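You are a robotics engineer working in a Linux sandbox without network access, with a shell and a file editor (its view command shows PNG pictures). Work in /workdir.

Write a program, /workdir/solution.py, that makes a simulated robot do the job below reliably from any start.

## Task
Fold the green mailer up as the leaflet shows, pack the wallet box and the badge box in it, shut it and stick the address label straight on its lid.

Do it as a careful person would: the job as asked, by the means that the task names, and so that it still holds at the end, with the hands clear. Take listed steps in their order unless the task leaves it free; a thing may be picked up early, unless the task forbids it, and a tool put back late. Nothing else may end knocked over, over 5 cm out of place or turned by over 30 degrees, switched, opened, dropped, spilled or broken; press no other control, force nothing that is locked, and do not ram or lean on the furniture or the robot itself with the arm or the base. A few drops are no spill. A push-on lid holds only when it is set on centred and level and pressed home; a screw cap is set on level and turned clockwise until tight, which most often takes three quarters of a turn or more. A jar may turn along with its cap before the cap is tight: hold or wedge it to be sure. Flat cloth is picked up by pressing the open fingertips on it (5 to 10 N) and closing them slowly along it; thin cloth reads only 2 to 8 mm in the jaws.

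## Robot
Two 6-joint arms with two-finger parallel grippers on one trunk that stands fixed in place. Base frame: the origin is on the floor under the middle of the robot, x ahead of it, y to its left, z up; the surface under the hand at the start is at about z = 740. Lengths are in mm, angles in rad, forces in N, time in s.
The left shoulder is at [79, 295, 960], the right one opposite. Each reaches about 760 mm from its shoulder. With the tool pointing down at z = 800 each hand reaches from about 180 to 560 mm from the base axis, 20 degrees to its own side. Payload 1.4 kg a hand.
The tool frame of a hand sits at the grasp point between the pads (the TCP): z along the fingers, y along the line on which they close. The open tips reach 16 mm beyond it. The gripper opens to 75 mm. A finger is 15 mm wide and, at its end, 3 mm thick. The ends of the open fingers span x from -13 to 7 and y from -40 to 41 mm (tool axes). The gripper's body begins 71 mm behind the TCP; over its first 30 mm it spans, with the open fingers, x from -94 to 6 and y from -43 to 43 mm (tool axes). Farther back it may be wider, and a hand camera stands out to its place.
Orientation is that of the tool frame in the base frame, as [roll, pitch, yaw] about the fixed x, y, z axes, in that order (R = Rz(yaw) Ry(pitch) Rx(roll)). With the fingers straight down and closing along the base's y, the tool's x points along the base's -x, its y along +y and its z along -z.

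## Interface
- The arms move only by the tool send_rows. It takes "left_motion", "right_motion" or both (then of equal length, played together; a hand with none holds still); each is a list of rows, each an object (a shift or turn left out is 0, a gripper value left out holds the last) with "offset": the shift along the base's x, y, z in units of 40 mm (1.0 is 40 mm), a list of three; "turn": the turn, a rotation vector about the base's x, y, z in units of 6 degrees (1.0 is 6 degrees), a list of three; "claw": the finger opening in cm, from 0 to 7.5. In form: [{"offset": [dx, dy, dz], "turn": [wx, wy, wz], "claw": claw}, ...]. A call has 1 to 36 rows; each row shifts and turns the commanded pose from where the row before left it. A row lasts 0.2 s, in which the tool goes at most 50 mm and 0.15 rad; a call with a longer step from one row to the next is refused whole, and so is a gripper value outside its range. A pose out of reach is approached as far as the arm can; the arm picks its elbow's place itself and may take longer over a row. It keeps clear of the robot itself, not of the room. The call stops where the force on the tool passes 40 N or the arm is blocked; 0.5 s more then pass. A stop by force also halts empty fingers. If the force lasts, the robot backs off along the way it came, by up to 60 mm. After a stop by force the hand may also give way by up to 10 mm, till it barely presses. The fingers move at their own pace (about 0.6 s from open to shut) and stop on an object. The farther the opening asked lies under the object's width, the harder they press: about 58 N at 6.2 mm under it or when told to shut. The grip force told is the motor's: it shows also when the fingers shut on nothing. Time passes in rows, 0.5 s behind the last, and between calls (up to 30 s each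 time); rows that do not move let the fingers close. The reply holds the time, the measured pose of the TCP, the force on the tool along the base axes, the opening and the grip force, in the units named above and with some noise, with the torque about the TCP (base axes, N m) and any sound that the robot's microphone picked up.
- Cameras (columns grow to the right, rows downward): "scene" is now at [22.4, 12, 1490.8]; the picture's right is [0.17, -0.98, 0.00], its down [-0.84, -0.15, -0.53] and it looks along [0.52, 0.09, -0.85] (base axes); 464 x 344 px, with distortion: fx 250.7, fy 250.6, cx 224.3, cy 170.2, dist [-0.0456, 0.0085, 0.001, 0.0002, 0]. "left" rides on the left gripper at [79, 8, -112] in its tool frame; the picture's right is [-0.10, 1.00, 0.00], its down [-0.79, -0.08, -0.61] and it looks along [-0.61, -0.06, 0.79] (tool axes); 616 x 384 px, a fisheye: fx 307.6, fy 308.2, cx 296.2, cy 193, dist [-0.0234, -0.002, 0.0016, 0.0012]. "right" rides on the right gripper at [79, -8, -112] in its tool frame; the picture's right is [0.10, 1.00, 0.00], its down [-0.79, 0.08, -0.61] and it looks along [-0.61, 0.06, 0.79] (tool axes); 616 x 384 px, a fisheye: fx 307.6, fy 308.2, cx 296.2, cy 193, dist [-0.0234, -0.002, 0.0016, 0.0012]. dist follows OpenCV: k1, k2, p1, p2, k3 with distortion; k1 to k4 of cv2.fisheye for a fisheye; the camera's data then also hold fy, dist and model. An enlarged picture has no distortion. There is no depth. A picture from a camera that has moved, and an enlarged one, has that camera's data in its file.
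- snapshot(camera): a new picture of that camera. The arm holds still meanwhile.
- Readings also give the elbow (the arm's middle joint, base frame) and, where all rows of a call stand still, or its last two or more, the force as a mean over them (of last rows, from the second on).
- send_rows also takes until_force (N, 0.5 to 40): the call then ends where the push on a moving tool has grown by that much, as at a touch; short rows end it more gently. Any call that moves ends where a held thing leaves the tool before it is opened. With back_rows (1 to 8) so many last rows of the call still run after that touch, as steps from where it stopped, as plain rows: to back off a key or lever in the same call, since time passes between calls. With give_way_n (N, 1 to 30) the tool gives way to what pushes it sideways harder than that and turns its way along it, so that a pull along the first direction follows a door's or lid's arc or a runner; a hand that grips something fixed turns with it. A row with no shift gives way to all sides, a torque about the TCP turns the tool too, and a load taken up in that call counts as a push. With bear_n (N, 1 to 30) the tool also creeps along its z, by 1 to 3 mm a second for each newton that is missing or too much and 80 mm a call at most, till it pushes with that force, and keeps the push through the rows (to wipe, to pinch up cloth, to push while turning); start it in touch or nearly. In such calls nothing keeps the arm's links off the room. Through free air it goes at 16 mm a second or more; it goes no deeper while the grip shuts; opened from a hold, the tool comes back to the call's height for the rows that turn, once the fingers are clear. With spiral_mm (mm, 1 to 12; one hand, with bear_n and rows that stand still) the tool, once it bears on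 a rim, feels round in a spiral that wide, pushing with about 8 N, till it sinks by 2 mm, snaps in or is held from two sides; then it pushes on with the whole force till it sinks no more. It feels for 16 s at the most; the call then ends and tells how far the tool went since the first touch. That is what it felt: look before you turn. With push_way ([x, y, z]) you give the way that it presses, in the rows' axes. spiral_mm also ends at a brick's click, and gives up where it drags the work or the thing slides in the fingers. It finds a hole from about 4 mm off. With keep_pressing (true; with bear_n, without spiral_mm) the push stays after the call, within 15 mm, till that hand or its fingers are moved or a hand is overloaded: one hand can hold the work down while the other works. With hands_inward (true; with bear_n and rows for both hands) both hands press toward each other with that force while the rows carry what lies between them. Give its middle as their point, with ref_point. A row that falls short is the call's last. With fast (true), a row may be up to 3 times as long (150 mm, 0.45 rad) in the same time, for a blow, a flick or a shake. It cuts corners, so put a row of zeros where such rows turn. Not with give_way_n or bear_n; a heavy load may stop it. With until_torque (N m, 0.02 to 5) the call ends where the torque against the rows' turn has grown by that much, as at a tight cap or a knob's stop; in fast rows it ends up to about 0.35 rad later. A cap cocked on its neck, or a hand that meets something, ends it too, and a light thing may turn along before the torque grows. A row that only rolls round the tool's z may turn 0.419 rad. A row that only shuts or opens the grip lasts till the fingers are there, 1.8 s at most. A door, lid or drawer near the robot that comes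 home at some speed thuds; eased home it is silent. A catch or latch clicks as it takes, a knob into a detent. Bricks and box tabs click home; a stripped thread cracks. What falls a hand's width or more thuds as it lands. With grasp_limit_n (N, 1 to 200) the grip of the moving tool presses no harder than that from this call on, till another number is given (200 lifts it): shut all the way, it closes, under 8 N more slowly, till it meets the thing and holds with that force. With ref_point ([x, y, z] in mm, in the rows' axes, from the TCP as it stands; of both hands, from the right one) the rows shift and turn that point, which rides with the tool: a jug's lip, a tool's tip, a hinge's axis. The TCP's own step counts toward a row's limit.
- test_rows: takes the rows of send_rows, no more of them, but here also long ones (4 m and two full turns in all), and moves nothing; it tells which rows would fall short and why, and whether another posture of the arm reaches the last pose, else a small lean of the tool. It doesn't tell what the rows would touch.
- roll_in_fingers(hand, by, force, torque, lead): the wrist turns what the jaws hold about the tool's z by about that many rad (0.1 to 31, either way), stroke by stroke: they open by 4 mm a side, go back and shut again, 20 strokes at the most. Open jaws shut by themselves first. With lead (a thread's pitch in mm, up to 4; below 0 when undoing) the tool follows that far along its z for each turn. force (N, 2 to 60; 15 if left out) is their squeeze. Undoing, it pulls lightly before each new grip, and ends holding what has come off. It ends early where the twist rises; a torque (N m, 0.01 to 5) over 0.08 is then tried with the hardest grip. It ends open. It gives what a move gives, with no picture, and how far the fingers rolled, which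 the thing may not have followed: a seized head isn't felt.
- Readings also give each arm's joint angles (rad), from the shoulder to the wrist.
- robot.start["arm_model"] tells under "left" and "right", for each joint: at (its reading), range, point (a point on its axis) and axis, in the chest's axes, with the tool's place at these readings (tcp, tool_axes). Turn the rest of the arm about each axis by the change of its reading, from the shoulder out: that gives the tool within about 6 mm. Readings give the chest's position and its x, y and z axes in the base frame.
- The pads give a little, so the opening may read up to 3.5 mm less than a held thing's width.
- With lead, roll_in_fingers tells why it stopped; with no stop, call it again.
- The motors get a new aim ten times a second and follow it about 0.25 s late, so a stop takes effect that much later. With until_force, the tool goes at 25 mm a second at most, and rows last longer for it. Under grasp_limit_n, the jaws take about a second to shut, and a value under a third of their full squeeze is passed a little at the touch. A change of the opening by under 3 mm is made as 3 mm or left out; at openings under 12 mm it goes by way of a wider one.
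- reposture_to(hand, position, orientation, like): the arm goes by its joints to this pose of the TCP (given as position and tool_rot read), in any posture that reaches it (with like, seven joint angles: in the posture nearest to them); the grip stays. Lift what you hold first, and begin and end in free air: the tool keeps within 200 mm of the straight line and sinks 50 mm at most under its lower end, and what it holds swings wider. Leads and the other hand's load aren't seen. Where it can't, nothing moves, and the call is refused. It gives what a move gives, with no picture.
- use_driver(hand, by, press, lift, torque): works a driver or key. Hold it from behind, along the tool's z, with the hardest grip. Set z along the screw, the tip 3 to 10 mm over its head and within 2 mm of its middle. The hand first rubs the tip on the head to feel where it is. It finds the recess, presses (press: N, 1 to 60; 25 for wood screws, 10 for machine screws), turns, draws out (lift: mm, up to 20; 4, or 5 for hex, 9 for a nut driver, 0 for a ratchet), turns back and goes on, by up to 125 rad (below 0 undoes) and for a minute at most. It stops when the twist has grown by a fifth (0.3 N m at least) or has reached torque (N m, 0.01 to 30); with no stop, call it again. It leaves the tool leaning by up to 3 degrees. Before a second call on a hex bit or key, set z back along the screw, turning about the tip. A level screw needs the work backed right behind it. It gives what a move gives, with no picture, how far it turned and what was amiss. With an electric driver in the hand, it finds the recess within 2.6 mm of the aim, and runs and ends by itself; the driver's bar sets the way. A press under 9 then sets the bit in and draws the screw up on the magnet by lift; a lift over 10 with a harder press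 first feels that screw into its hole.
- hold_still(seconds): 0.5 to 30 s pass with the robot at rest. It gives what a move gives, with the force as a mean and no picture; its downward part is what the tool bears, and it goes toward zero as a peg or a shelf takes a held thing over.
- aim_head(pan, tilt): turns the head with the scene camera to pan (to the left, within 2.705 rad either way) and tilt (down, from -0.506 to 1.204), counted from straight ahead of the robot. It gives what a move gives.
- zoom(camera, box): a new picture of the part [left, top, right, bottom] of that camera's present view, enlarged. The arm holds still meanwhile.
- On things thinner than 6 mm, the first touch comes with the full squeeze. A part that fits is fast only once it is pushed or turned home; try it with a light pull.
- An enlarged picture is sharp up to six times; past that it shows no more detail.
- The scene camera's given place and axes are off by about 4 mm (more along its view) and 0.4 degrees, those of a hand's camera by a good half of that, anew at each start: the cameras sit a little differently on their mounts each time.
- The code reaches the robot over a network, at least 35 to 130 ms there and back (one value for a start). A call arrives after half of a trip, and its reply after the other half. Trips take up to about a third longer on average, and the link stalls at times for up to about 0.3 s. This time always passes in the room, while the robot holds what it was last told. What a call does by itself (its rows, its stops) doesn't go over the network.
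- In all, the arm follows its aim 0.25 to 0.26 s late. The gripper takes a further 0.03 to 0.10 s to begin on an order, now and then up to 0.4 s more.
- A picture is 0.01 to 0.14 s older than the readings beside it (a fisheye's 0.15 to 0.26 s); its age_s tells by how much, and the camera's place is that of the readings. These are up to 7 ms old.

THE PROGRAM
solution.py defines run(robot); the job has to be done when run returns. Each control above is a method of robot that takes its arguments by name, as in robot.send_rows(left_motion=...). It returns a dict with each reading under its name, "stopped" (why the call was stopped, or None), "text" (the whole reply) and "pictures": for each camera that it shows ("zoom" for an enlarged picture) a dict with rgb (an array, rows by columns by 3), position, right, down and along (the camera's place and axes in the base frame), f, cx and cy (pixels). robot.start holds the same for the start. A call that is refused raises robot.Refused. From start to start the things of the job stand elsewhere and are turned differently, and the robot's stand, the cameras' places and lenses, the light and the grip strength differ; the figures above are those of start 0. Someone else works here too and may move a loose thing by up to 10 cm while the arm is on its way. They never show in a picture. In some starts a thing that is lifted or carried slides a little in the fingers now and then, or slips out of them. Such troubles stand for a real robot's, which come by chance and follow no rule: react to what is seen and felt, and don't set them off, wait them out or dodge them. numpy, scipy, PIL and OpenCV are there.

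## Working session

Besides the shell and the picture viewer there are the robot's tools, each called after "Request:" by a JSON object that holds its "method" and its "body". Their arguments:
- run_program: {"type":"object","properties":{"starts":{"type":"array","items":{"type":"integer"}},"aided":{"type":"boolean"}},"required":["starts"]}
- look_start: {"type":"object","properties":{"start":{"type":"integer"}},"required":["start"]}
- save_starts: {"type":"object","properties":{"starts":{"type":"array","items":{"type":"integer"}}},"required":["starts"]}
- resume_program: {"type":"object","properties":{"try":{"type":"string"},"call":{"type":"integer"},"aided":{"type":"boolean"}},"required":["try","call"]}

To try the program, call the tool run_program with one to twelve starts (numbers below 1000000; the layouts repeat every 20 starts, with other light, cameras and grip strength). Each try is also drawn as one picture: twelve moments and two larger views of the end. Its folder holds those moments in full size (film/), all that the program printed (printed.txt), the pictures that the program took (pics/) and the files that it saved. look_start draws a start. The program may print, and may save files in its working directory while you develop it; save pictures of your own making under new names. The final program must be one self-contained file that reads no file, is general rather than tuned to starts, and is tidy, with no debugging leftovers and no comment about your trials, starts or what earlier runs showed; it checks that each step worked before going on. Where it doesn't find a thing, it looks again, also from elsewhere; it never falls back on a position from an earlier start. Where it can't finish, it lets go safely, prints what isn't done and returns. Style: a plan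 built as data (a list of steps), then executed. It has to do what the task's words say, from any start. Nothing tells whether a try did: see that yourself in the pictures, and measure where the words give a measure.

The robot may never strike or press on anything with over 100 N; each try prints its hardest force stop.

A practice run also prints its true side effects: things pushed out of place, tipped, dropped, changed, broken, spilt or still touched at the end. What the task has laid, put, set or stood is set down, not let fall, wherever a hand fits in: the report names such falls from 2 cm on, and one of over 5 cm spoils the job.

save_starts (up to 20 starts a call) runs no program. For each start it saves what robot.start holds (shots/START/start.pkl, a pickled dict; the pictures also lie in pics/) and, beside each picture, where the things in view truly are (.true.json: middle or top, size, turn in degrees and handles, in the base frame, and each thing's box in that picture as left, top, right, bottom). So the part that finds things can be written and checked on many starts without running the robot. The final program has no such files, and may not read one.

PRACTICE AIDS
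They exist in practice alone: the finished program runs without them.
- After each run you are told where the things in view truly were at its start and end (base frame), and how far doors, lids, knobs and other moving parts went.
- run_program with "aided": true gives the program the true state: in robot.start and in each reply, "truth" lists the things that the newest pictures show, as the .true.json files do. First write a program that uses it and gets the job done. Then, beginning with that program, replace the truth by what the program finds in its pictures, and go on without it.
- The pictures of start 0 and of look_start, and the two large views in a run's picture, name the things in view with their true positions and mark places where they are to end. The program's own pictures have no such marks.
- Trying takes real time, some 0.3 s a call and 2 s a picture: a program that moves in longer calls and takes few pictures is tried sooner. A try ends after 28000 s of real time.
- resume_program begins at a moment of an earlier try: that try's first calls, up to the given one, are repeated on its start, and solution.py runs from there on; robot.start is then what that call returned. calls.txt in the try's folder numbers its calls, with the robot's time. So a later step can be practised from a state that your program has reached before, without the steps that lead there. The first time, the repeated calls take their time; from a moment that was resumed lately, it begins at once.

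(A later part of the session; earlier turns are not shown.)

```bash
cd /workdir; sed -n '/^# A hand/,$p;' dev/c_model.py | head -5; sed -n '95,201p' dev/c_model.py; cat dev/f_pack.py
```

```text
    for z in (15, 8, 0, -9, -20, -32, -45):
        radius = np.interp(z, (-45, -5, 16), (11, 3, 1.25))
        low, high = np.interp(z, (-45, -20, 16), (-70, -38, -4)) + 1.4 * radius, 7 - radius
        finger += [(x, radius, z, radius) for x in np.linspace(low, high, int((high - low) / 14) + 2)]
    body = [(x, y, -72, 17) for x in (-9, -44, -78) for y in (-28, 0, 28)]
    body += [(-44, 0, -105, 31), (-44, 0, -135, 31), (-44, 0, -166, 36), (8, 0, -122, 10), (32, 0, -122, 10),
             (56, 0, -122, 10), (84, 0, -121, 22)]
    return np.array(finger), np.array(body, float)


FINGER, BODY = hand_balls()
FINGERS = 2 * len(FINGER)
ARM_RADII = np.array([35, 40, 36, 36, 38, 48, 42, 42])
RADII = np.r_[FINGER[:, 3], FINGER[:, 3], BODY[:, 3], ARM_RADII]
# The gap wanted around each ball: small near the fingertips, which are meant to touch things.
WANTED = np.r_[np.tile(0.2 * np.linalg.norm(FINGER[:, :3] - TIP, axis=1), 2).clip(0, 10),
               [12] * len(BODY), [15] * len(ARM_RADII)]
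# Toward the other arm the robot wants more room around each wrist motor.
SHY = RADII + 22 * (np.arange(len(RADII)) == FINGERS + len(BODY))
TOP = block("table", pose(), (4000, 4000, TABLE))
ROBOT = [block("robot", pose((0, 0, 0)), (312, 860, 905))] + \
        [block("robot", pose((60, y, 0)), (90, 90, 1000), low=880) for y in (-300, 300)]
COARSE = np.r_[0:FINGERS:3, FINGERS:len(RADII)]
AMPLE = 1.5


def balls(arm, tools, width):
    """The middles of the balls that fill an arm, for tool poses and an opening."""
    own = np.vstack([(FINGER[:, :3] + (0, width / 2, 0)) * (1, way, 1) for way in (1, -1)] + [BODY[:, :3]])
    root, elbow, knuckle, _, motor = np.moveaxis(arm.forward(arm.solve(tools)[0])[1], -2, 0)
    links = [motor] + [knuckle + (elbow - knuckle) * t for t in np.linspace(0, 1, 5)]
    links += [elbow + (root - elbow) * t for t in (0.3, 0.6)]
    return np.concatenate([carry(tools, own), np.stack(links, -2)], -2)


def filling(arm, tools, width=0.0):
    """Balls (x, y, z, radius) that fill an arm in all of some poses."""
    points = balls(arm, tools, width)[..., COARSE, :].reshape(-1, 3)
    return np.c_[points, np.resize(SHY[COARSE], len(points))]


def ease(arm, tools, width, solids, touched=(), tips=False, other=None):
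    """How easily an arm takes tool poses: 1 where joints and gaps have the room wanted, below 0 where they lack it.

    The fingers may meet the solids named in touched, and with tips their ends may meet anything.
    other is the other arm's filling."""
    shape, tools = tools.shape[:-2], tools.reshape(-1, 4, 4)
    q, room = arm.solve(tools)
    score = np.min([np.minimum(room / 0.2, AMPLE)] + [0.2 + np.abs(q - bad).max(1) / 0.4 for bad in arm.shunned], 0)
    left = np.flatnonzero(score > -0.5)
    points = np.swapaxes(balls(arm, tools[left], width), 0, 1).astype(np.float32)
    wanted = WANTED if tips else np.maximum(WANTED, 10)
    for solid in [TOP, *ROBOT, *solids]:
        counted = wanted > 1.5
        counted[:FINGERS] &= solid.name not in touched
        counted[-2:] &= solid.name != "robot"
        gaps = solid.distance(points[counted]) - RADII[counted, None]
        found = ((gaps - 8) / 24 if solid.name == "robot" else gaps / wanted[counted, None]).min(0)
        score[left] = np.minimum(score[left], found)
        if tips and (found < -0.5).any():
            left, points = left[found > -0.5], points[:, found > -0.5]
    for ball in COARSE if other is not None and len(left) else ():
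        low, high = points[ball].min(0), points[ball].max(0)
        near = other[np.linalg.norm(other[:, :3] - other[:, :3].clip(low, high), axis=1) < other[:, 3] + SHY[ball] + 32]
        if len(near):
            apart = (cdist(near[:, :3], points[ball]) - near[:, 3:]).min(0)
            score[left] = np.minimum(score[left], (apart - SHY[ball] - 8) / 16)
    return score.reshape(shape)


def strongest(arm, tool):
    """The hardest downward push at a pose: the arm is aimed beyond it, neither too far nor into the robot."""
    q = arm.solve(tool)[0]
    _, points, axes = arm.chain(q)
    levers = np.cross(axes, carry(tool, TIP) - points)
    wind = -levers[:, 2] / arm.STIFFNESS
    forces = np.linspace(0, min(112 / np.linalg.norm(wind @ levers), 0.38 / np.linalg.norm(wind @ axes)), 12)
    aims = arm.forward(q + forces[:, None] * wind)[0]
    return forces[(ROBOT[0].distance(balls(arm, aims, 0)) - RADII)[:, :-2].min(1) > 8].max(initial=2)


def all_rotations(steepest=80):
    """Tool rotations, evenly spread, that lean from straight down by at most so many degrees."""
    rots = []
    for lean in range(0, steepest + 1, 10):
        for heading in np.linspace(0, 360, max(1, round(30 * np.sin(np.radians(lean)))), endpoint=False):
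            rots += list(turn(UP, heading) @ turn((0, 1, 0), lean) @ turn(UP, np.arange(0, 360, 20) - heading)
                         @ pointing())
    return np.array(rots)


def thread(scores, rots, step=25):
    """The best chain of rotations, one for each row of scores, with no turn over step degrees between two rows."""
    usable = np.flatnonzero(scores.max(0) > min(0, scores.max(1).min() - 0.1))
    scores, flat_rots = scores[:, usable], rots[usable].reshape(-1, 9).astype(np.float32)
    turns = np.degrees(np.arccos(np.clip((flat_rots @ flat_rots.T - 1) / 2, -1, 1)))
    turns = np.where(turns > step, 1e4, turns * 0.004)
    costs, trail = np.exp(-3 * scores.clip(-2)), []
    total = costs[0]
    for cost in costs[1:]:
        options = total[:, None] + turns
        trail.append(options.argmin(0))
        total = options.min(0) + cost
    chain = [total.argmin()]
    for back in trail[::-1]:
        chain.insert(0, back[chain[0]])
    return usable[chain], scores[np.arange(len(chain)), chain].min()


# ---------------------------------------------------------------- packing

def box_routes(start, stops, goal, tilt=0):
    """Poses of a box on its way through some stops to a goal, where it is tilted, for each way round that it can turn."""
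    places = np.array([start[:3, 3], *stops, goal[:3, 3]])
    lengths = np.linalg.norm(np.diff(places, axis=0), axis=1)
    places = np.vstack([places[:1]] + [np.linspace(a, b, int(length / 45) + 2)[1:]
                                       for a, b, length in zip(places, places[1:], lengths)])
    gone = np.r_[0, np.linalg.norm(np.diff(places[:, :2], axis=0), axis=1).cumsum()]
    shares = np.minimum(gone / max(gone[-1] - 150, gone[-1] / 2, 1), 1)
    least = wrap(yaw_of(goal) - yaw_of(start), 180)
    return [pose(places, turn(goal[:3, 0], shares * tilt) @ turn(UP, yaw_of(start) + shares * by))
            for by in (least, least - 180 * np.sign(least))]


def plan_carry(hands, name, routes):
    """The ease of the best grasp and route for a box, and the tool's poses along it."""
    width = GOODS[name][1]
    rots = np.concatenate([turn((0, 1, 0), face * np.arange(-30, 51, 10)) @ pointing(face=(face, 0, 0)) for face in (1, -1)])
    grasps = hand_on(rots, (0, 0, 5) + 6 * rots[:, :, 2] * (1, 1, 0))
    options = []
    for route in routes:
        paths = route @ grasps[:, None]
        scores = hands.rate("left", np.concatenate([raised(paths[:, :1], 30), paths], 1),
                            [75, 75] + [width + 4] * (len(route) - 1), touched=(name, "front wall", "back wall", "lid"))
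        merits = np.minimum(scores, 0.8) - 0.2 * rots[:, 2, 2] - 0.01 * len(options)
        options.append((merits.max(), scores[merits.argmax()], paths[merits.argmax()]))
    return max(options, key=lambda option: option[0])[1:]


def carry_box(hands, name, path):
    """Take a box across its width, carry it low and set it down. If it meets something, put it back."""
    rig, arm, width = hands.rig, hands.arms["left"], GOODS[name][1]

    def check_grip():
        if abs(arm.width - width) > 5:
            raise Trouble(f"the {name} isn't between the fingers")

    grasp = come_over(hands, name, raised(path[0], 30), 75) @ path[0]
    rig.move({"left": [raised(grasp, 22)]}, step=8)
    rig.settle("left", 3, 2)
    rig.move({"left": [grasp, Mark(grasp, 0, rows=7)]}, step=10, grasp_limit_n=16)
    try:
        check_grip()
        rig.move({"left": list(path[1:-2])}, step=16)
        rig.settle("left", 2, 2)
        check_grip()
        rig.move({"left": [path[-2], Mark(path[-1], force=-1.5 * UP)]}, step=8)
    except Trouble:
        if abs(arm.width - width) < 5:
            gone = np.linalg.norm(path[:, :3, 3] - arm.tool()[:3, 3], axis=1).argmin()
            rig.move({"left": [*path[:gone][::-1], path[0], Mark(path[0], 75, rows=5), raised(path[0], 30)]}, step=12)
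        raise
    rig.move({"left": [Mark(path[-1], width + 8, rows=4), raised(path[-1], 20), path[-3]]}, step=8)


def pack(hands, name):
    """Lay a box in the middle of the mailer, on top of what is there."""
    m, start = hands.mailer, hands.things[name].frame
    stops = [start[:3, 3] + 28 * UP] + [m.at("base", *p) for p in ((-215, -20, 32), (-160, -20, 76), (0, -8, 76), (0, 5, 48))]
    score, path = plan_carry(hands, name, box_routes(start, stops, m.place @ pose((0, 13, hands.floor + 7)), 13))
    hands.need(score, f"pack the {name}")
    carry_box(hands, name, path)


# ---------------------------------------------------------------- shutting

def pinch_lid(hands, side, shapes, other):
    """Hold the upright lid by reaching over its flat wing."""
    way = WAY[side]
    fingers = turn(UP, way * np.arange(-10, 61, 10)) @ (-way, 0, 0)
    grasps = np.concatenate([hand((way * 59, y, CARD / 2), fingers, face * np.cross(fingers, UP))
                             for face in (1, -1) for y in (145, 160, 172)])
    paths = np.stack([shapes[0].frames["lid"] @ grasps @ pose((0, 0, -d)) for d in (95, 45, 0, 0)], 1)
    scores = hands.rate(side, paths, [36, 36, 36, 3], shapes[:1] * 3 + [shapes[-4]], ("lid", f"{side} wing"), other)
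    hands.need(scores.max(), "hold the lid")
    outside, _, grasp, _ = paths[scores.argmax()]
    hands.travel(side, outside, 36)
    hands.rig.move({side: [grasp, Mark(grasp, 0, rows=5), Mark(grasp, force=-6 * UP, rows=4)]}, step=12, grasp_limit_n=50)
    return [Mark(grasp, rows=3), Mark(grasp, 36, rows=4), outside]


# The front fingertip's way round the crease of a wing or the flap: outward and forward of the crease, the opening,
# the fold's angle and the push for each 100 mm of crease.
# The flap is folded less far, as it is its spring against the front wall that keeps the lid shut.
TAB_IN = [(38, 10, 10, 20, 2.6), (35, 20, 14, 37, 3), (27, 29, 28, 55, 2.8), (14, 35, 42, 73, 2.2), (0, 36, 46, 93, 2)]
WING_HOME = [(-20, 33, 43, 123, 1.8), (-38, 31, 39, 140, 1.5), (-38, 27, 30, 150, 0), (-38, 65, 72, 100, 0), (30, 65, 72, 90, 0)]
FLAP_HOME = [(-14, 35, 45, 113, 1.8), (-16, 34, 42, 116, 1), (-16, 65, 72, 90, 0), (45, 65, 72, 70, 0)]


def fold_tab(hands, side, tab):
    """Funnel a wing or the flap between the jaws, one finger behind the lid, and squeeze it toward the lid."""
    m, rig, holder = hands.mailer.folded({"lid": min(hands.mailer.angles["lid"], 6)}), hands.rig, OTHER[side]
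    _, _, at, out = PANELS[tab]
    start, along, length = m.angles[tab], np.cross(out, UP), 1.5 if tab == "flap" else 0.9
    first = [(*(turn(UP, start) @ (r, -off, 0))[:2], 10, start, 0) for r, off in ((60, 30), (38, 14))]
    moments = np.array(first + [moment for moment in TAB_IN if moment[3] > start + 8]
                       + (FLAP_HOME if tab == "flap" else WING_HOME))
    shapes, widths = [m.folded({tab: angle}) for angle in moments[:, 3]], moments[:, 2]
    # A wing is pushed near the lid's own crease, and a little farther than its own way, as the lid gives.
    shift = (WAY[side] * 15, 0, 0) if tab == "flap" else (0, -8, 0) + np.outer(4 * (moments[:, 3] < 80), UP)
    places = carry(m.frames["lid"], at + shift + moments[:, :2] @ (out, UP))
    fingers = turn(UP, np.arange(-45, 46, 7.5)) @ -out
    rots = m.frames["lid"][:3, :3] @ np.concatenate([turn(along, slant) @ pointing(fingers, face * np.cross(fingers, UP))
                                                     for slant in (0, -12, 12) for face in (1, -1)])
    forward = rots[:, None, :, 1] * np.sign(rots[:, None, :, 1] @ m.way(UP, "lid"))[..., None]
    paths = holding(rots[:, None], TIP, places - forward * widths[:, None] / 2)
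    scores = hands.rate(side, paths, widths, shapes, (tab, "lid"))
    best = (np.minimum(scores, 1.1) - np.linspace(0, 0.15, len(scores))).argmax()
    hands.need(scores[best], f"fold the {tab}")
    filled = filling(hands.arms[side], paths[best], 45)
    hands.draw_back(side)
    if tab == "flap":
        leave = pinch_lid(hands, holder, shapes, filled)
    else:
        hold, room = hands.find_hold(holder, [(0, 2), (-20, 2), (20, 2)], shapes, filled)
        hands.need(room, "hold the mailer down")
        hands.press(holder, hold, 11)
        leave = [Mark(hold.tool, rows=2), raised(hold.tool, 25)]
    marks = [Mark(tool, width, shape.way(UP, tab) * push * length, gradual=True)
             for tool, width, shape, push in zip(paths[best], widths, shapes, moments[:, 4])]
    hands.travel(side, marks[0].tool, widths[0])
    rig.follow({side: marks[1:-3]}, most=7 if tab == "flap" else 4, slips=2, grasp_limit_n=15)
    rig.move({side: [marks[-3]._replace(rows=4)]}, slips=2)
    rig.wait(12)
    rig.move({side: [marks[-2]._replace(rows=5), marks[-1]]}, step=10, slips=2)
    hands.mailer = shapes[-1]
    hands.draw_back(side)
    rig.move({holder: leave}, step=15)


def side_holds(mailer, side, outward=80):
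    """Poses in which the open fingertips stand on the top of a side wall, clear of the lid's way."""
    way = WAY[side]
    return np.array([holding(mailer.place[:3, :3] @ turn((0, 1, 0), way * lean) @ pointing(face=(-way, 0, 0)),
                             (7, 0, 16), mailer.at("base", way * outward, 0, WALL + 5 * np.tan(np.radians(lean))))
                     for lean in (15, 22, 30)])


# The jaws astride the lid's front edge: the angles of lid and flap, the hand's tilt, the opening, and the two pushes.
LID_OVER = [(15, 75, 0, 75, 1.5, 0), (30, 75, 0, 75, 2, 0), (45, 75, 0, 75, 2.3, 0), (60, 75, -5, 75, 2.5, 0),
            (70, 75, -5, 75, 3, 0), (79, 70, -5, 75, 3, 0), (62, 75, -5, 75, 0, 0), (44, 75, -5, 75, 0, 0)]
LID_IN = [(44, 75, 7, 75, 0, 0), (44, 90, 8, 56, 0, 1), (45, 117, 11, 35, 1.5, 2.4), (52, 117, 17, 35, 2.4, 2.4),
          (58, 117, 23, 35, 2.6, 2.4), (63, 117, 28, 35, 2.6, 2.4), (69, 117, 32, 35, 2.6, 2.4),
          (74, 100, 16, 50, 2.6, 0), (80, 92, 5, 75, 3, 0), (87, 90, 3, 75, 3, 0)]


def plan_lid(hands, side, moments):
    m, way, holder = hands.mailer, WAY[side], OTHER[side]
    moments = np.array([(min(m.angles["lid"], 50), m.angles["flap"], 0, 75, 0, 0)] * 3 + moments)
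    shapes, widths = [m.folded({"lid": lid, "flap": flap}) for lid, flap in moments[:, :2]], moments[:, 3]
    offs, lifts = np.r_[8, 8, 2, np.zeros(len(moments) - 3)], np.r_[50, np.zeros(len(moments) - 1)]
    paths = []
    for x in (0, 20):
        places = np.array([shape.at("lid", way * x, 180, -off) + lift * UP for shape, off, lift in zip(shapes, offs, lifts)])
        for lean in range(0, 51, 10):
            for face in (1, -1):
                rots = m.place[:3, :3] @ turn((1, 0, 0), moments[:, 2]) @ turn((0, 1, 0), way * lean) @ pointing(face=(face, 0, 0))
                back = rots[:, :, 1] * np.sign(rots[:, :, 1] @ m.way((0, 1, 0)))[:, None]
                paths.append(holding(rots, TIP, places - back * widths[:, None] / 2 - 5.5 * np.sin(np.radians(lean)) * rots[:, :, 2]))
    paths, holds, options = np.array(paths), side_holds(m, holder), []
    rooms = hands.rate(holder, np.stack([raised(holds, 25), holds, holds, holds], 1), 50, [m, *shapes[2::len(shapes) // 3][:3]],
                       (*closed_side(holder), f"{holder} wing", "lid"))
    for index, (hold, room) in enumerate(zip(holds, rooms)):
        scores = hands.rate(side, paths, widths, shapes, ("lid", "flap"), filling(hands.arms[holder], hold, 50))
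        best = (np.minimum(scores, 1) - np.linspace(0, 0.1, len(scores))).argmax()
        options.append((min(scores[best], room, 0.9), -index, paths[best]))
    score, index, path = max(options, key=lambda option: option[:2])
    marks = [Mark(tool, width, on_lid * shape.way(UP, "lid") + on_flap * shape.way(UP, "flap"), gradual=True)
             for tool, shape, (_, _, _, width, on_lid, on_flap) in zip(path, shapes, moments)]
    return score, side, -index, marks


def astride_lid(hands, moments):
    """Hold the mailer by a side wall and set the other hand astride the lid's edge. Gives that hand and its marks."""
    score, side, index, marks = max((plan_lid(hands, side, moments) for side in SIDES), key=lambda option: option[0])
    hands.need(score, "lower the lid")
    holder = OTHER[side]
    hands.draw_back(side)
    for outward in (78, 74, 70):
        hands.press(holder, Mark(side_holds(hands.mailer, holder, outward)[index], 50), 15)
        if hands.arms[holder].miss()[2] < 4:
            break
        hands.let_go(holder, 45)
    hands.travel(side, marks[0].tool, 75)
    hands.rig.settle(side, 2.5, 2)
    hands.rig.move({side: marks[1:3]}, step=10)
    return side, marks[3:]


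def bend_lid(hands):
    """Bend the lid down with its flap outside the front wall, so that it comes to rest with the flap just above that."""
    m = hands.mailer
    side, marks = astride_lid(hands, [moment for moment in LID_OVER if moment[0] > min(m.angles["lid"] + 5, 43)])
    hands.rig.move({side: marks[:-2]}, step=8)
    hands.rig.wait(10)
    hands.rig.move({side: [*marks[-2:], raised(marks[-1].tool, 50)]}, step=10)
    hands.mailer = m.folded({"lid": 48, "left wing": 89, "right wing": 89})


def tuck_lid(hands):
    """Lower the lid with one fingertip while the other holds the flap in, so that it passes inside the front wall."""
    side, marks = astride_lid(hands, LID_IN)
    hands.rig.move({side: marks[:3]}, step=5, slips=2, grasp_limit_n=12)
    hands.rig.follow({side: marks[3:-3]}, every_way=True, slips=2)
    hands.rig.move({side: [*marks[-3:], marks[-1]._replace(force=-14 * UP, rows=6)]}, step=6, slips=2)
    hands.rig.wait(10)
    hands.mailer = hands.mailer.folded({"lid": 80, "flap": 95})


def press_lid(hands):
    """Press the lid home near its front edge, which wedges its flap behind the front wall."""
    m = hands.mailer
    shut = m.folded({"lid": 90, "flap": 90})
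    rots = ROTATIONS[ROTATIONS[:, 2, 2] < -0.8]
    paths = np.stack([hand_on(rots, place) for place in (m.at("lid", 0, 185, 0) + 20 * UP, shut.at("lid", 0, 185, 0))], 1)
    merits = {side: np.minimum(hands.rate(side, paths, 0, [m, shut], ("lid", "flap")), 1) - 2 * rots[:, 2, 2] for side in SIDES}
    side = max(SIDES, key=lambda side: merits[side].max())
    above, down = paths[merits[side].argmax()]
    hands.need(merits[side].max() + 2 * down[2, 2], "press the lid home")
    force = min(22, strongest(hands.arms[side], down))
    hands.travel(side, above)
    hands.rig.move({side: [Mark(down, force=-2 * UP, rows=4), Mark(down, force=-force * UP, rows=4)]}, step=8)
    hands.rig.wait(10)
    hands.rig.move({side: [Mark(down, rows=10), Mark(raised(down, 10), rows=10), raised(down, 40)]}, step=8)
    hands.mailer, hands.floor = shut, WALL
```

```bash
cd /workdir; awk '/== [0-9]+ fold the right wing/{f=1} f' runs/110_start400/log.txt | grep -v -E "follo|settl" | sed -e 's/  */ /g' | cut -c1-170 | head -90
```

```text
== 480 fold the right wing t0 cpu262
 need fold the right wing 1.1
 need hold the mailer down 0.69
482 bear l -19,-5,37 m-1,7,4 f1,3,-13 w0 LBE=89 LFE=89 LIW=86 LOW=89 LWT=93
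483 trave r 129,93,111 m-1,-7,-6 f-2,1,-1 w10 RLW=-5
493 fold_ r 35,36,99 m-1,2,2 f0,1,0 w30 RLW=147
495 fold_ r 105,21,101 m-4,-1,-2 f0,0,0 w72 LLW=87 RLW=84
497 fold_ l -16,0,65 m-4,2,1 f0,0,0 w0 M=[405,45,741]-77 TF=83
SEEN RW=84? [413. 47.] -77 [405.0, 45.0, 741.0] -77.0 fit 19,19
== 499 bend the lid down t0 cpu267
 need lower the lid 0.9
501 bear r 85,-3,59 m-2,3,2 f-1,0,-16 w50 RBE=89 RFE=89 RIW=85 RLW=84 ROW=90
505 astri l -5,15,131 m1,1,1 f0,0,0 w75 LWT=93
506 bend_ l 5,-13,103 m-8,-38,-20 f1,-4,-5 w75 L=29 TF=82
508 bend_ l -3,-26,170 m0,-4,-1 f-1,-1,1 w75 BW=91 L=15 M=[404,45,741]-77 TF=80
510 clear r 102,-3,101 m-1,0,0 f0,0,1 w50 BW=90 ROW=89
SEEN L=20? RW=89? [412. 47.] -76 [404.0, 45.0, 741.0] -77.0 fit 14,18
LID F=75(81) [412. 47.] -76 [404.0, 45.0, 741.0] -77.0 fit 11,8
== 516 bend the lid down t1881 cpu275
 need lower the lid 0.9
518 bear r 85,-3,59 m-2,3,2 f-1,0,-16 w49 ROW=90
522 astri l -23,-2,129 m0,-1,1 f-1,0,1 w75 LWT=93
523 bend_ l -13,-13,103 m-11,-38,-20 f-1,-4,-5 w75 FW=89 L=29 M=[404,45,741]-77 TF=81
525 bend_ l -25,-26,170 m1,-4,-2 f0,0,1 w75 BW=91 L=15 M=[403,45,741]-76 TF=80
527 clear r 96,-4,102 m0,2,0 f1,0,1 w50 BW=90 ROW=89
SEEN [411. 47.] -76 [403.0, 45.0, 741.0] -76.0 fit 14,19
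LID [411. 47.] -76 [403.0, 45.0, 741.0] -76.0 fit 10,9
== 533 bend the lid down t1949 cpu286
 need lower the lid 0.9
535 bear r 85,-1,59 m-2,1,2 f-1,0,-15 w50 ROW=90
539 astri l -25,-3,127 m2,-1,3 f-1,0,1 w75 LWT=93
540 bend_ l -16,-13,102 m-7,-38,-20 f2,-3,-6 w75 L=29 LIW=86 RLW=85 TF=83
542 bend_ l -26,-28,166 m3,-3,2 f-2,-1,2 w75 BW=91 FW=89 L=16 M=[394,47,741]-71 RBE=89 RFE=89 RLW=84
544 clear r 97,-2,100 m-2,0,2 f1,0,2 w50 BW=90 ROW=89
SEEN F=80 RW=84? [401. 49.] -70 [394.0, 47.0, 741.0] -71.0 fit 19,19
LID F=75(83) [401. 49.] -70 [394.0, 47.0, 741.0] -71.0 fit 11,9
== 550 bend the lid down t2015 cpu298
 need lower the lid 0.9
552 bear r 84,-2,60 m-1,2,1 f-1,-1,-15 w50 
556 astri l -26,-2,129 m3,-1,2 f0,0,0 w75 LWT=93
557 bend_ l -13,-13,102 m-10,-39,-19 f0,-4,-5 w75 FW=89 L=29
559 bend_ l -25,-28,168 m1,-3,0 f-1,0,1 w75 BW=91 L=16 M=[384,48,741]-65 TF=82
561 clear r 94,-6,102 m0,3,1 f0,0,1 w50 BW=90 ROW=89
SEEN RW=89? [392. 50.] -65 [384.0, 48.0, 741.0] -65.0 fit 17,17
LID [392. 50.] -65 [384.0, 48.0, 741.0] -65.0 fit 13,11
PRINT STOPPED 4 tries to bend the lid down have failed
```

```bash
cd /workdir; for s in 400 403 404 407 408 409 412 415 417 419; do echo "# $s"; awk '/^==/{on=($0~/fold the (flap|left wing|right wing)|bend the|tuck the|press the/); if(on)printf "\n %s %s %s: ",$3,$5,$6} on&&/^SEEN|^LID/{sub(/\[.*/,""); printf "%s; ",$0} on&&/fold_/{for(i=1;i<=NF;i++) if($i~/^(LLW|RLW|TF)=/) printf "%s ",$i}' runs/110_start$s/log.txt | cut -c1-150; echo; done | grep -v '^$'
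```

```text
# 400
 fold flap t0: TF=140 LLW=2 TF=83 SEEN F=81 LW=1 ; 
 fold left wing: LLW=147 LLW=88 LLW=87 RLW=-5 TF=83 SEEN LW=88 ; 
 fold right wing: RLW=147 LLW=87 RLW=84 TF=83 SEEN RW=84? ; 
 bend lid down: SEEN L=20? RW=89? ; LID F=75(81) ; 
 bend lid down: SEEN  ; LID  ; 
 bend lid down: SEEN F=80 RW=84? ; LID F=75(83) ; 
 bend lid down: SEEN RW=89? ; LID  ; 
# 403
 fold flap t0: LLW=1 TF=126 TF=75 SEEN F=74? LW=0 ; 
 fold left wing: LLW=151 LLW=90 TF=75 SEEN LW=90 ; 
 fold right wing: SEEN  ; RLW=148 LLW=90 RLW=88 TF=75 SEEN L=1? RW=88? ; 
 bend lid down: SEEN L=60? ; LID L=49 ; 
 tuck flap in: SEEN L=80? F=95? ; LID L=90 ; 
 press lid home: SEEN F=90? ; LID F=95(88) ; 
# 404
 fold flap t0: LLW=0 TF=80 SEEN F=78 ; 
 fold left wing: LLW=149 TF=79 LLW=88 RLW=-1 TF=79 SEEN LW=88 ; 
 fold right wing: RLW=152 LLW=88 RLW=90 TF=79 SEEN RW=91? ; 
 bend lid down: SEEN L=72(48) ; LID L=51(48) F=75(78) ; 
 tuck flap in: SEEN L=80(73) F=95(102) ; LID  ; 
 press lid home: SEEN L=90 F=90 ; LID F=95(88) ; 
# 407
 fold flap t0: TF=126 LLW=0 TF=75 SEEN F=72? LW=-1 ; 
 fold left wing: LLW=86 TF=75 SEEN LW=86 ; 
 fold right wing: RLW=151 RLW=91 LLW=86 SEEN RW=91 ; 
 bend lid down: SEEN L=63? ; LID L=47 ; 
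 tuck flap in: SEEN L=80? F=95? ; LID L=90 ; 
 press lid home: SEEN F=90? ; LID F=95(88) ; 
# 408
 fold flap t0: LLW=1 TF=123 TF=73 SEEN F=72? LW=2 ; 
 fold left wing: LLW=149 LLW=87 SEEN LW=87 ; 
 fold right wing: RLW=151 LLW=87 RLW=90 TF=73 SEEN RW=91 ; 
 bend lid down: SEEN L=66? ; LID L=47 ; 
 tuck flap in: SEEN L=72? ; LID L=90 F=95(88) ; 
 press lid home: SEEN F=90? ; LID F=95(88) ; 
# 409
 fold flap t0: TF=135 LLW=0 TF=81 LLW=-1 TF=80 SEEN F=79? ; 
 fold left wing: LLW=148 LLW=88 RLW=-1 TF=80 SEEN LW=89 ; 
 fold right wing: SEEN  ; LLW=88 RLW=87 TF=80 SEEN RW=87? ; 
 bend lid down: SEEN L=68? ; LID L=48(44) F=75(81) ; 
 tuck flap in: SEEN L=66? ; LID L=90 F=95(88) ; 
 press lid home: SEEN F=90? ; LID F=95(88) ; 
# 412
 fold flap t0: LLW=1 TF=129 TF=77 LLW=-0 SEEN F=75? ; 
 fold left wing: LLW=86 RLW=-1 TF=77 SEEN LW=87 ; 
 fold right wing: RLW=148 RLW=88 LLW=86 SEEN RW=88 ; 
 bend lid down: SEEN L=68? ; LID L=48 ; 
 tuck flap in: SEEN L=80? F=95? ; LID L=90 ; 
 press lid home: SEEN F=90? ; LID F=95(88) ; 
# 415
 fold flap t0: SEEN  ; TF=125 LLW=1 TF=74 LLW=0 SEEN F=73? ; 
 fold left wing: LLW=146 LLW=86 TF=74 SEEN LW=86 ; 
 fold right wing: RLW=150 RLW=89 LLW=86 SEEN RW=90? ; 
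 bend lid down: SEEN L=24? ; LID  ; 
 bend lid down: SEEN L=29? LW=89 ; LID  ; 
 bend lid down: SEEN  ; LID  ; 
 bend lid down: SEEN L=69? ; LID L=46 ; 
 tuck flap in: SEEN L=80? F=95? ; LID L=90 ; 
 press lid home: SEEN F=90? ; LID F=95(88) ; 
# 417
 fold flap t0: LLW=1 TF=129 LLW=0 TF=77 SEEN F=76? ; 
 fold left wing: LLW=149 LLW=87 RLW=-1 TF=77 SEEN LW=87 ; 
 fold right wing: SEEN  ; RLW=86 LLW=87 TF=77 SEEN RW=87? ; 
 bend lid down: SEEN L=63? ; LID L=48 ; 
 tuck flap in: SEEN L=63? ; LID L=90 F=95(88) ; 
 press lid home: SEEN F=90? ; LID F=95(88) ; 
# 419
 fold flap t0: TF=126 TF=75 LLW=1 TF=74 SEEN F=73 LW=-0 ; 
 fold left wing: LLW=145 LLW=86 RLW=-1 TF=74 SEEN LW=86 ; 
 fold right wing: SEEN  ; RLW=153 LLW=85 RLW=91 TF=74 SEEN RW=92 ; 
 bend lid down: SEEN L=60(46) ; LID L=49 ; 
 tuck flap in: SEEN L=60? ; LID L=90 F=95(88) ; 
 press lid home: SEEN F=90? ; LID F=95(88) ; 
```

```bash
cd /workdir; cat dev/e_move.py; for s in 401 405; do echo "### $s";  awk '/== [0-9]+ crease the right inner/{f=1} f' runs/110_start$s/log.txt | grep -v -E "follo|settl|crease|catch|roll_|set_d|pull|bear " | sed -e 's/  */ /g' | cut -c1-150 | head -60; done
```

```text
# ---------------------------------------------------------------- sliding things about

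UPRIGHT = ROTATIONS[ROTATIONS[:, 2, 2] < -0.6]


def between(start, goal, count):
    return np.array([nudged(start, gap(start, goal) * t) for t in np.linspace(0, 1, count)])


def pull(hands, paths, force):
    """Bear on something with the fingertips of one hand or both, and draw it along their paths."""
    for side, path in paths.items():
        hands.press(side, Mark(path[0], 0), force)
    marks = {side: [Mark(b, force=0.4 * force * unit(b[:3, 3] - a[:3, 3] + 1e-6) - force * UP) for a, b in zip(path, path[1:])]
             for side, path in paths.items()}
    hands.rig.move(marks, step=8)
    hands.rig.follow({side: path[-1:] for side, path in marks.items()}, every_way=True)
    for side in paths:
        hands.let_go(side)


def tow(hands, shapes):
    """Slide the mailer by a latched wall, if a hand can pinch one all the way. Tells whether it did."""
    closed = [side for side in SIDES if f"{side} outer wall" in hands.latched]
    walls = [((WAY[side] * 78, y, 40), 90, closed_side(side)) for side in closed for y in (-5, -22)]
    walls += [((x, -50, 40), 0, ("front wall",)) for x in (-35, 35) if len(closed) == 2]
    rots = np.concatenate([turn((0, 1, 0), np.arange(-50, 51, 10)) @ pointing(face=(face, 0, 0)) for face in (1, -1)])
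    options = []
    for side, (spot, yaw, touched) in product(SIDES, walls):
        paths = np.array([shape.place for shape in shapes]) @ holding(turn(UP, yaw) @ rots, TIP, spot)[:, None]
        paths = np.concatenate([raised(paths[:, :1], 40), paths, raised(paths[:, -1:], 40)], 1)
        scores = hands.rate(side, paths, 36, shapes[:1] + shapes + shapes[-1:], touched)
        merits = np.minimum(scores, 1) - 0.3 * rots[:, 2, 2] - 0.01 * len(options)
        options.append((merits.max(), scores[merits.argmax()], side, paths[merits.argmax()]))
    _, score, side, (above, grasp, *path, off) = max(options, key=lambda option: option[0])
    if score < 0.4:
        return False
    hands.draw_back(OTHER[side])
    hands.travel(side, above, 36)
    hands.rig.move({side: [grasp, Mark(grasp, 0, rows=7), *path, Mark(path[-1], rows=2), Mark(path[-1], 36, rows=4), off]},
                   step=11, slips=1, grasp_limit_n=12)
    return True


def drag_holds(hands, side, shapes):
    """The paths of poses in which a hand can bear on its side of the mailer as that slides, and their merits."""
    wall = hands.mailer.angles[f"{side} outer wall"]
    if wall > 80 and hands.floor < WALL:
        paths = np.stack([on_wall_top(shape, side) for shape in shapes], 1)
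        return paths, -np.linspace(0, 0.2, len(paths))
    paths = np.concatenate([np.stack([hand_on(UPRIGHT, shape.at("base", WAY[side] * x, y, hands.floor)) for shape in shapes], 1)
                            for x in ((60,) if wall > 10 else (115, 60)) for y in (-25, 25)])
    return paths, -np.linspace(0, 0.2, len(paths)) - paths[:, 0, 2, 2]


def drag(hands, goal):
    """Slide the mailer to a pose: by a wall, or else with a hand on each side of it."""
    shapes, paths = [hands.mailer.moved(place) for place in between(hands.mailer.place, goal, 4)], {}
    if not (hands.latched and hands.floor < WALL and tow(hands, shapes)):
        for side in SIDES:
            options, merits = drag_holds(hands, side, shapes)
            touched = closed_side(side) if hands.mailer.angles[f"{side} outer wall"] > 80 else ()
            other = filling(hands.arms["left"], paths["left"]) if paths else None
            scores = hands.rate(side, options, 0, shapes, touched, other)
            best = (np.minimum(scores, 1) + merits).argmax()
            hands.need(scores[best], "slide the mailer")
            paths[side] = options[best]
        pull(hands, paths, 8)
    hands.mailer = shapes[-1]


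def clearance(hands, spots):
    """For some spots (x, y, yaw): how far the mailer would lie from the things around it, and its base from the table's edge."""
    own = np.vstack([np.linspace(solid.corners(), np.roll(solid.corners(), 1, 0), 4)[1:].reshape(-1, 3)
                     for solid in hands.mailer.moved(np.eye(4)).solids()])
    own = np.unique(np.maximum(own, (-np.inf, -np.inf, 9)).round(), axis=0)
    places = flat(*np.moveaxis(spots, -1, 0))
    points, base = carry(places, own), carry(places, block("base", pose(), (166, 103, 0)).corners())
    gaps = [solid.distance(points).min(-1) for solid in [*hands.things.values(), ROBOT[0]]]
    return np.min(gaps + [base[..., 0].min(-1) - hands.near], 0)


def first_leg(hands, start, goal, corners):
    """Where to slide the mailer first: to the goal, or to a corner by which it gets there without meeting anything."""
    corners = np.vstack([goal, corners[np.linalg.norm((corners - start) * (1, 1, 3), axis=1) > 35]])
    routes = np.concatenate([np.linspace(start, corners, 7, axis=1)[:, 1:], np.linspace(corners, goal, 7, axis=1)[:, 1:]], 1)
    legs = np.linalg.norm(np.diff(routes, axis=1, prepend=np.broadcast_to(start, (len(routes), 1, 3))) * (1, 1, 3), axis=-1)
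    costs = (legs * (1 + 0.05 * (14 - clearance(hands, routes)).clip(0) ** 2)).sum(1)
    return corners[(costs + 40 * (np.arange(len(costs)) > 0)).argmin()]


def make_room(hands, best, act, *args):
    """Unless a step has room where the mailer lies, slide that toward a place near the step's best one where it has."""
    place, scale = hands.mailer.place, (45, 60, 20)
    here = np.r_[place[:2, 3], best[2] + wrap(yaw_of(place) - best[2])]
    room = Rehearsal(hands, place).room_for(act, *args) - (clearance(hands, here) < -5)
    if room > 0.5:
        return False
    spots = best + np.array(list(product(range(-120, 61, 15), range(-80, 161, 20), range(-30, 31, 5))), float)
    costs = np.linalg.norm((spots - best) / scale, axis=1) + 0.3 * (16 - clearance(hands, spots)).clip(0)
    goal = None
    for count in range(40):
        spot = spots[costs.argmin()]
        found = Rehearsal(hands, flat(*spot)).room_for(act, *args)
        if found > max(room + 0.1, ENOUGH):
            corner = first_leg(hands, here, spot, spots[::9])
            stops = (flat(*stop) for stop in (corner, (here + corner) / 2))
            stop = next((stop for stop in stops if Rehearsal(hands, place).room_for(drag, stop) > ENOUGH), None)
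            if stop is not None:
                goal, room = stop, found
        if room > 0.75 - 0.02 * count:
            break
        costs += 2.5 * np.exp(-1.5 * np.linalg.norm((spots - spot) / scale, axis=1) ** 2)
    if goal is not None:
        drag(hands, goal)
    return goal is not None


def parking(hands, name, places):
    """How badly a box would lie at some places: it belongs well left of the work, in easy reach and by itself."""
    x, y = places[..., 0], places[..., 1]
    faults = [min(390, hands.left - 65) - y, y - hands.left + 50, max(hands.near + 55, 310) - x, y - 110 - x, x - 500, y - 470]
    faults += [85 - hands.things[other].distance(places) for other in GOODS if other != name and other in hands.things]
    return np.clip(faults, 0, None).sum(0)


def park(hands, name):
    """Slide a box off the blank and out of the way."""
    box = hands.things[name]
    start = box.frame[:3, 3]
    goals = np.array([(x, y, TABLE) for x in range(240, 541, 15) for y in range(300, 521, 15)], float)
    tracks = np.linspace(start, goals, 12, axis=1)[:, 2:]
    others = [solid.distance(tracks) for other, solid in hands.things.items() if other != name]
    blank = np.min([solid.distance(tracks) for solid in hands.mailer.solids()], 0)
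    lying = min(solid.distance(start) for solid in hands.mailer.solids())
    bumps = (50 - np.min(others, 0)).clip(0).max(1) + (min(lying, 50) - blank).clip(0).max(1)
    goal = goals[(parking(hands, name, goals) + bumps + 0.15 * np.linalg.norm(goals - start, axis=1)).argmin()]
    options = np.stack([hand_on(UPRIGHT, top + box.high * UP) for top in np.linspace(start, goal, 3)], 1)
    scores = hands.rate("left", np.concatenate([raised(options[:, :1], 25), options], 1), 0, touched=(name,))
    best = (np.minimum(scores, 1) - 0.5 * options[:, 0, 2, 2]).argmax()
    hands.need(scores[best], f"slide the {name} aside")
    come_over(hands, name, raised(options[best, 0], 25), 0)
    hold, room = hands.find_hold("right", [(x, 0) for x in (40, 110, 170)], [], filling(hands.arms["left"], options[best]), 66)
    if lying < 40 and room > ENOUGH:
        hands.press("right", hold)
    pull(hands, {"left": options[best]}, 6)
    hands.things[name] = block(name, pose(goal - start) @ box.frame, GOODS[name])
### 401
 need get under the right inner wall 0.89
356 lift_ r 177,-21,54 m2,-4,-2 f0,-2,2 w75 
SEEN RIW=21? [426. 80.] -79 [425.0, 78.0, 741.0] -80.0 fit 6,6
== 358 close the right side t0 cpu168
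 need close the right side -1.06
PRINT Trying to close the right side: there is no room to close the right side.
SEEN RWT=13? RIW=8? [426. 80.] -79 [425.0, 78.0, 741.0] -80.0 fit 6
 need get under the right inner wall 1.01
377 lift_ r 178,-27,51 m2,2,1 f0,-1,2 w75 
SEEN RFE=68? RIW=18? [425. 82.] -79 [424.0, 80.0, 741.0] -79.0 fit 6,5
== 379 close the right side t0 cpu190
 need close the right side -1.5
PRINT Trying to close the right side: there is no room to close the right side.
SEEN [425. 82.] -79 [424.0, 80.0, 741.0] -79.0 fit 6
== 380 close the right side t0 cpu207
 need close the right side -1.5
PRINT Trying to close the right side: there is no room to close the right side.
SEEN [425. 82.] -79 [424.0, 80.0, 741.0] -79.0 fit 6
== 381 close the right side t0 cpu225
 need close the right side -1.5
PRINT Trying to close the right side: there is no room to close the right side.
SEEN [425. 82.] -79 [424.0, 80.0, 741.0] -79.0 fit 6
PRINT STOPPED 4 tries to close the right side have failed
### 405
 need get under the right inner wall 0.84
395 lift_ r 177,-25,51 m2,0,1 f0,-1,2 w75 
SEEN RFE=76 RIW=28 [412. 6.] -91 [416.0, 9.0, 742.0] -91.0 fit 5,5
== 397 close the right side t0 cpu186
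 DRAG to [395. 110.] -80
399 tow l -175,-54,83 m-1,-2,-3 f0,0,0 w36 LBE=89 LFE=89 LIW=85 LLW=-3 LOW=89 LWT=94 M=[398,109,741]-81
SEEN [395. 106.] -81 [398.0, 109.0, 741.0] -81.0 fit 5
 need close the right side 0.31
 need push the right ears in 0.52
405 tuck_ r 54,0,26 m4,0,-4 f-2,1,-1 w49 RBE=144 RFE=142 ROW=0
407 tuck_ r 98,0,50 m-2,0,3 f1,0,1 w42 RBE=86 RFE=85 RLW=-1
410 go r 70,-15,49 m-3,5,7 f0,0,0 w56 M=[398,109,741]-81 RBE=89 RFE=89 RIW=91 ROW=87 RWT=10
411 go r 75,-16,30 m-2,6,3 f-4,2,-16 w40 M=[398,109,741]-80 RBE=88 RIW=120 ROW=84
415 go r 75,-18,31 m-3,8,2 f-5,3,-17 w41 M=[398,109,741]-81 RFE=88 RIW=98 ROW=83 RWT=34
419 go r 76,-18,31 m-3,8,2 f-5,3,-17 w40 LOW=89 RIW=90 RWT=43
423 go r 75,-17,29 m-2,7,4 f-3,2,-16 w42 LOW=90 RIW=81 RWT=51
424 go r 109,-11,87 m1,1,-3 f1,0,0 w58 LOW=89 M=[399,109,742]-80 RFE=86 RIW=78 RLW=-1 ROW=51 RWT=30
426 clear l -92,-8,98 m0,-1,-4 f-1,0,0 w0 BW=89 FW=89 L=-0 M=[398,108,741]-80
SEEN RFE=93? RBE=84? ROW=51? RWT=45? RIW=65? [395. 106.] -80 [398.0, 108.0, 741.0] -80.0 fit 6,7
== 428 close the right side t0 cpu214
 DRAG to [410. 10.] -90
430 tow l 22,7,83 m-3,0,-3 f0,0,0 w37 LWT=93 M=[413,8,741]-90 RFE=86
SEEN RWT=48(31) RIW=63(78) [409. 6.] -90 [413.0, 8.0, 741.0] -90.0 fit 6
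 need close the right side 0.51
436 go r 76,-11,44 m-8,11,12 f-1,0,0 w56 M=[414,9,742]-89 RBE=87 RFE=87 RIW=91 ROW=64 RWT=27
 ! 437 ['stopped in row 14 (right hand): the held thing left the tool; the commanded pose is now the measured one']
438 move l -63,-10,60 m1,3,6 f3,1,-16 w0 LBE=90 LFE=90 LWT=94 M=[420,17,741]-86 RBE=110 RFE=103 RIW=109 ROW=66 RWT=8
438 move r 77,-3,33 m-4,3,-1 f-8,5,-23 w41 
438 go r 77,-3,33 m-4,3,-1 f-8,5,-23 w41 
 ! 440 ['stopped in row 2 (right hand): the held thing left the tool; the commanded pose is now the measured one']
443 move l -66,-6,56 m4,-1,10 f2,1,-14 w0 FW=90 L=-0 LBE=89 LFE=89 LIW=84 M=[434,52,741]-79 RFE=85 RIW=87 ROW=7 RWT=2
443 move r 78,-24,9 m-5,24,24 f0,2,-14 w39 
443 go r 78,-24,9 m-5,24,24 f0,2,-14 w39 
447 go r 78,-25,9 m-5,25,23 f-1,2,-14 w40 FW=91 LOW=89 M=[438,53,741]-76 RIW=88 ROW=14 RWT=3
451 go r 78,-24,9 m-6,24,24 f-1,2,-14 w39 M=[439,54,741]-75
452 go r 114,-10,68 m-4,10,16 f3,-3,5 w58 BW=90 LLW=-3 LOW=90
453 trave r 466,-151,203 m-4,7,17 f-5,1,18 w0 FW=90 RBE=85
454 clear l -97,-10,81 m1,4,9 f-2,0,3 w0 LOW=89 M=[438,55,741]-75
455 trave l -454,-146,210 m5,1,10 f1,-2,13 w0 
SEEN RBE=87? ROW=6? RWT=117? RIW=79? [436. 53.] -76 [438.0, 55.0, 741.0] -75.0 fit 65,71,5,5
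== 460 close the right side t0 cpu236
 DRAG to [395. 110.] -80
462 tow l -145,-41,80 m0,0,0 f0,-1,1 w37 BW=90 FW=90 LIW=85 LWT=93 M=[397,109,741]-80 RFE=85
SEEN RWT=28? RIW=71? [395. 107.] -80 [397.0, 109.0, 741.0] -80.0 fit 6
 need close the right side 0.32
 need push the right ears in -0.54
PRINT Trying to close the right side: there is no room to push the right ears in.
467 clear l -94,-10,95 m-1,0,-1 f-1,0,0 w22 M=[403,109,741]-80
SEEN RWT=49? RIW=48? [401. 107.] -80 [403.0, 109.0, 741.0] -80.0 fit 6
== 469 close the right side t0 cpu263
 need close the right side 0.31
 need push the right ears in -0.58
PRINT Trying to close the right side: there is no room to push the right ears in.
472 clear l -95,-9,96 m0,-1,-2 f0,0,0 w22 M=[409,109,741]-80 RFE=84
SEEN [407. 107.] -81 [409.0, 109.0, 741.0] -80.0 fit 6
PRINT STOPPED 4 tries to close the right side have failed
```

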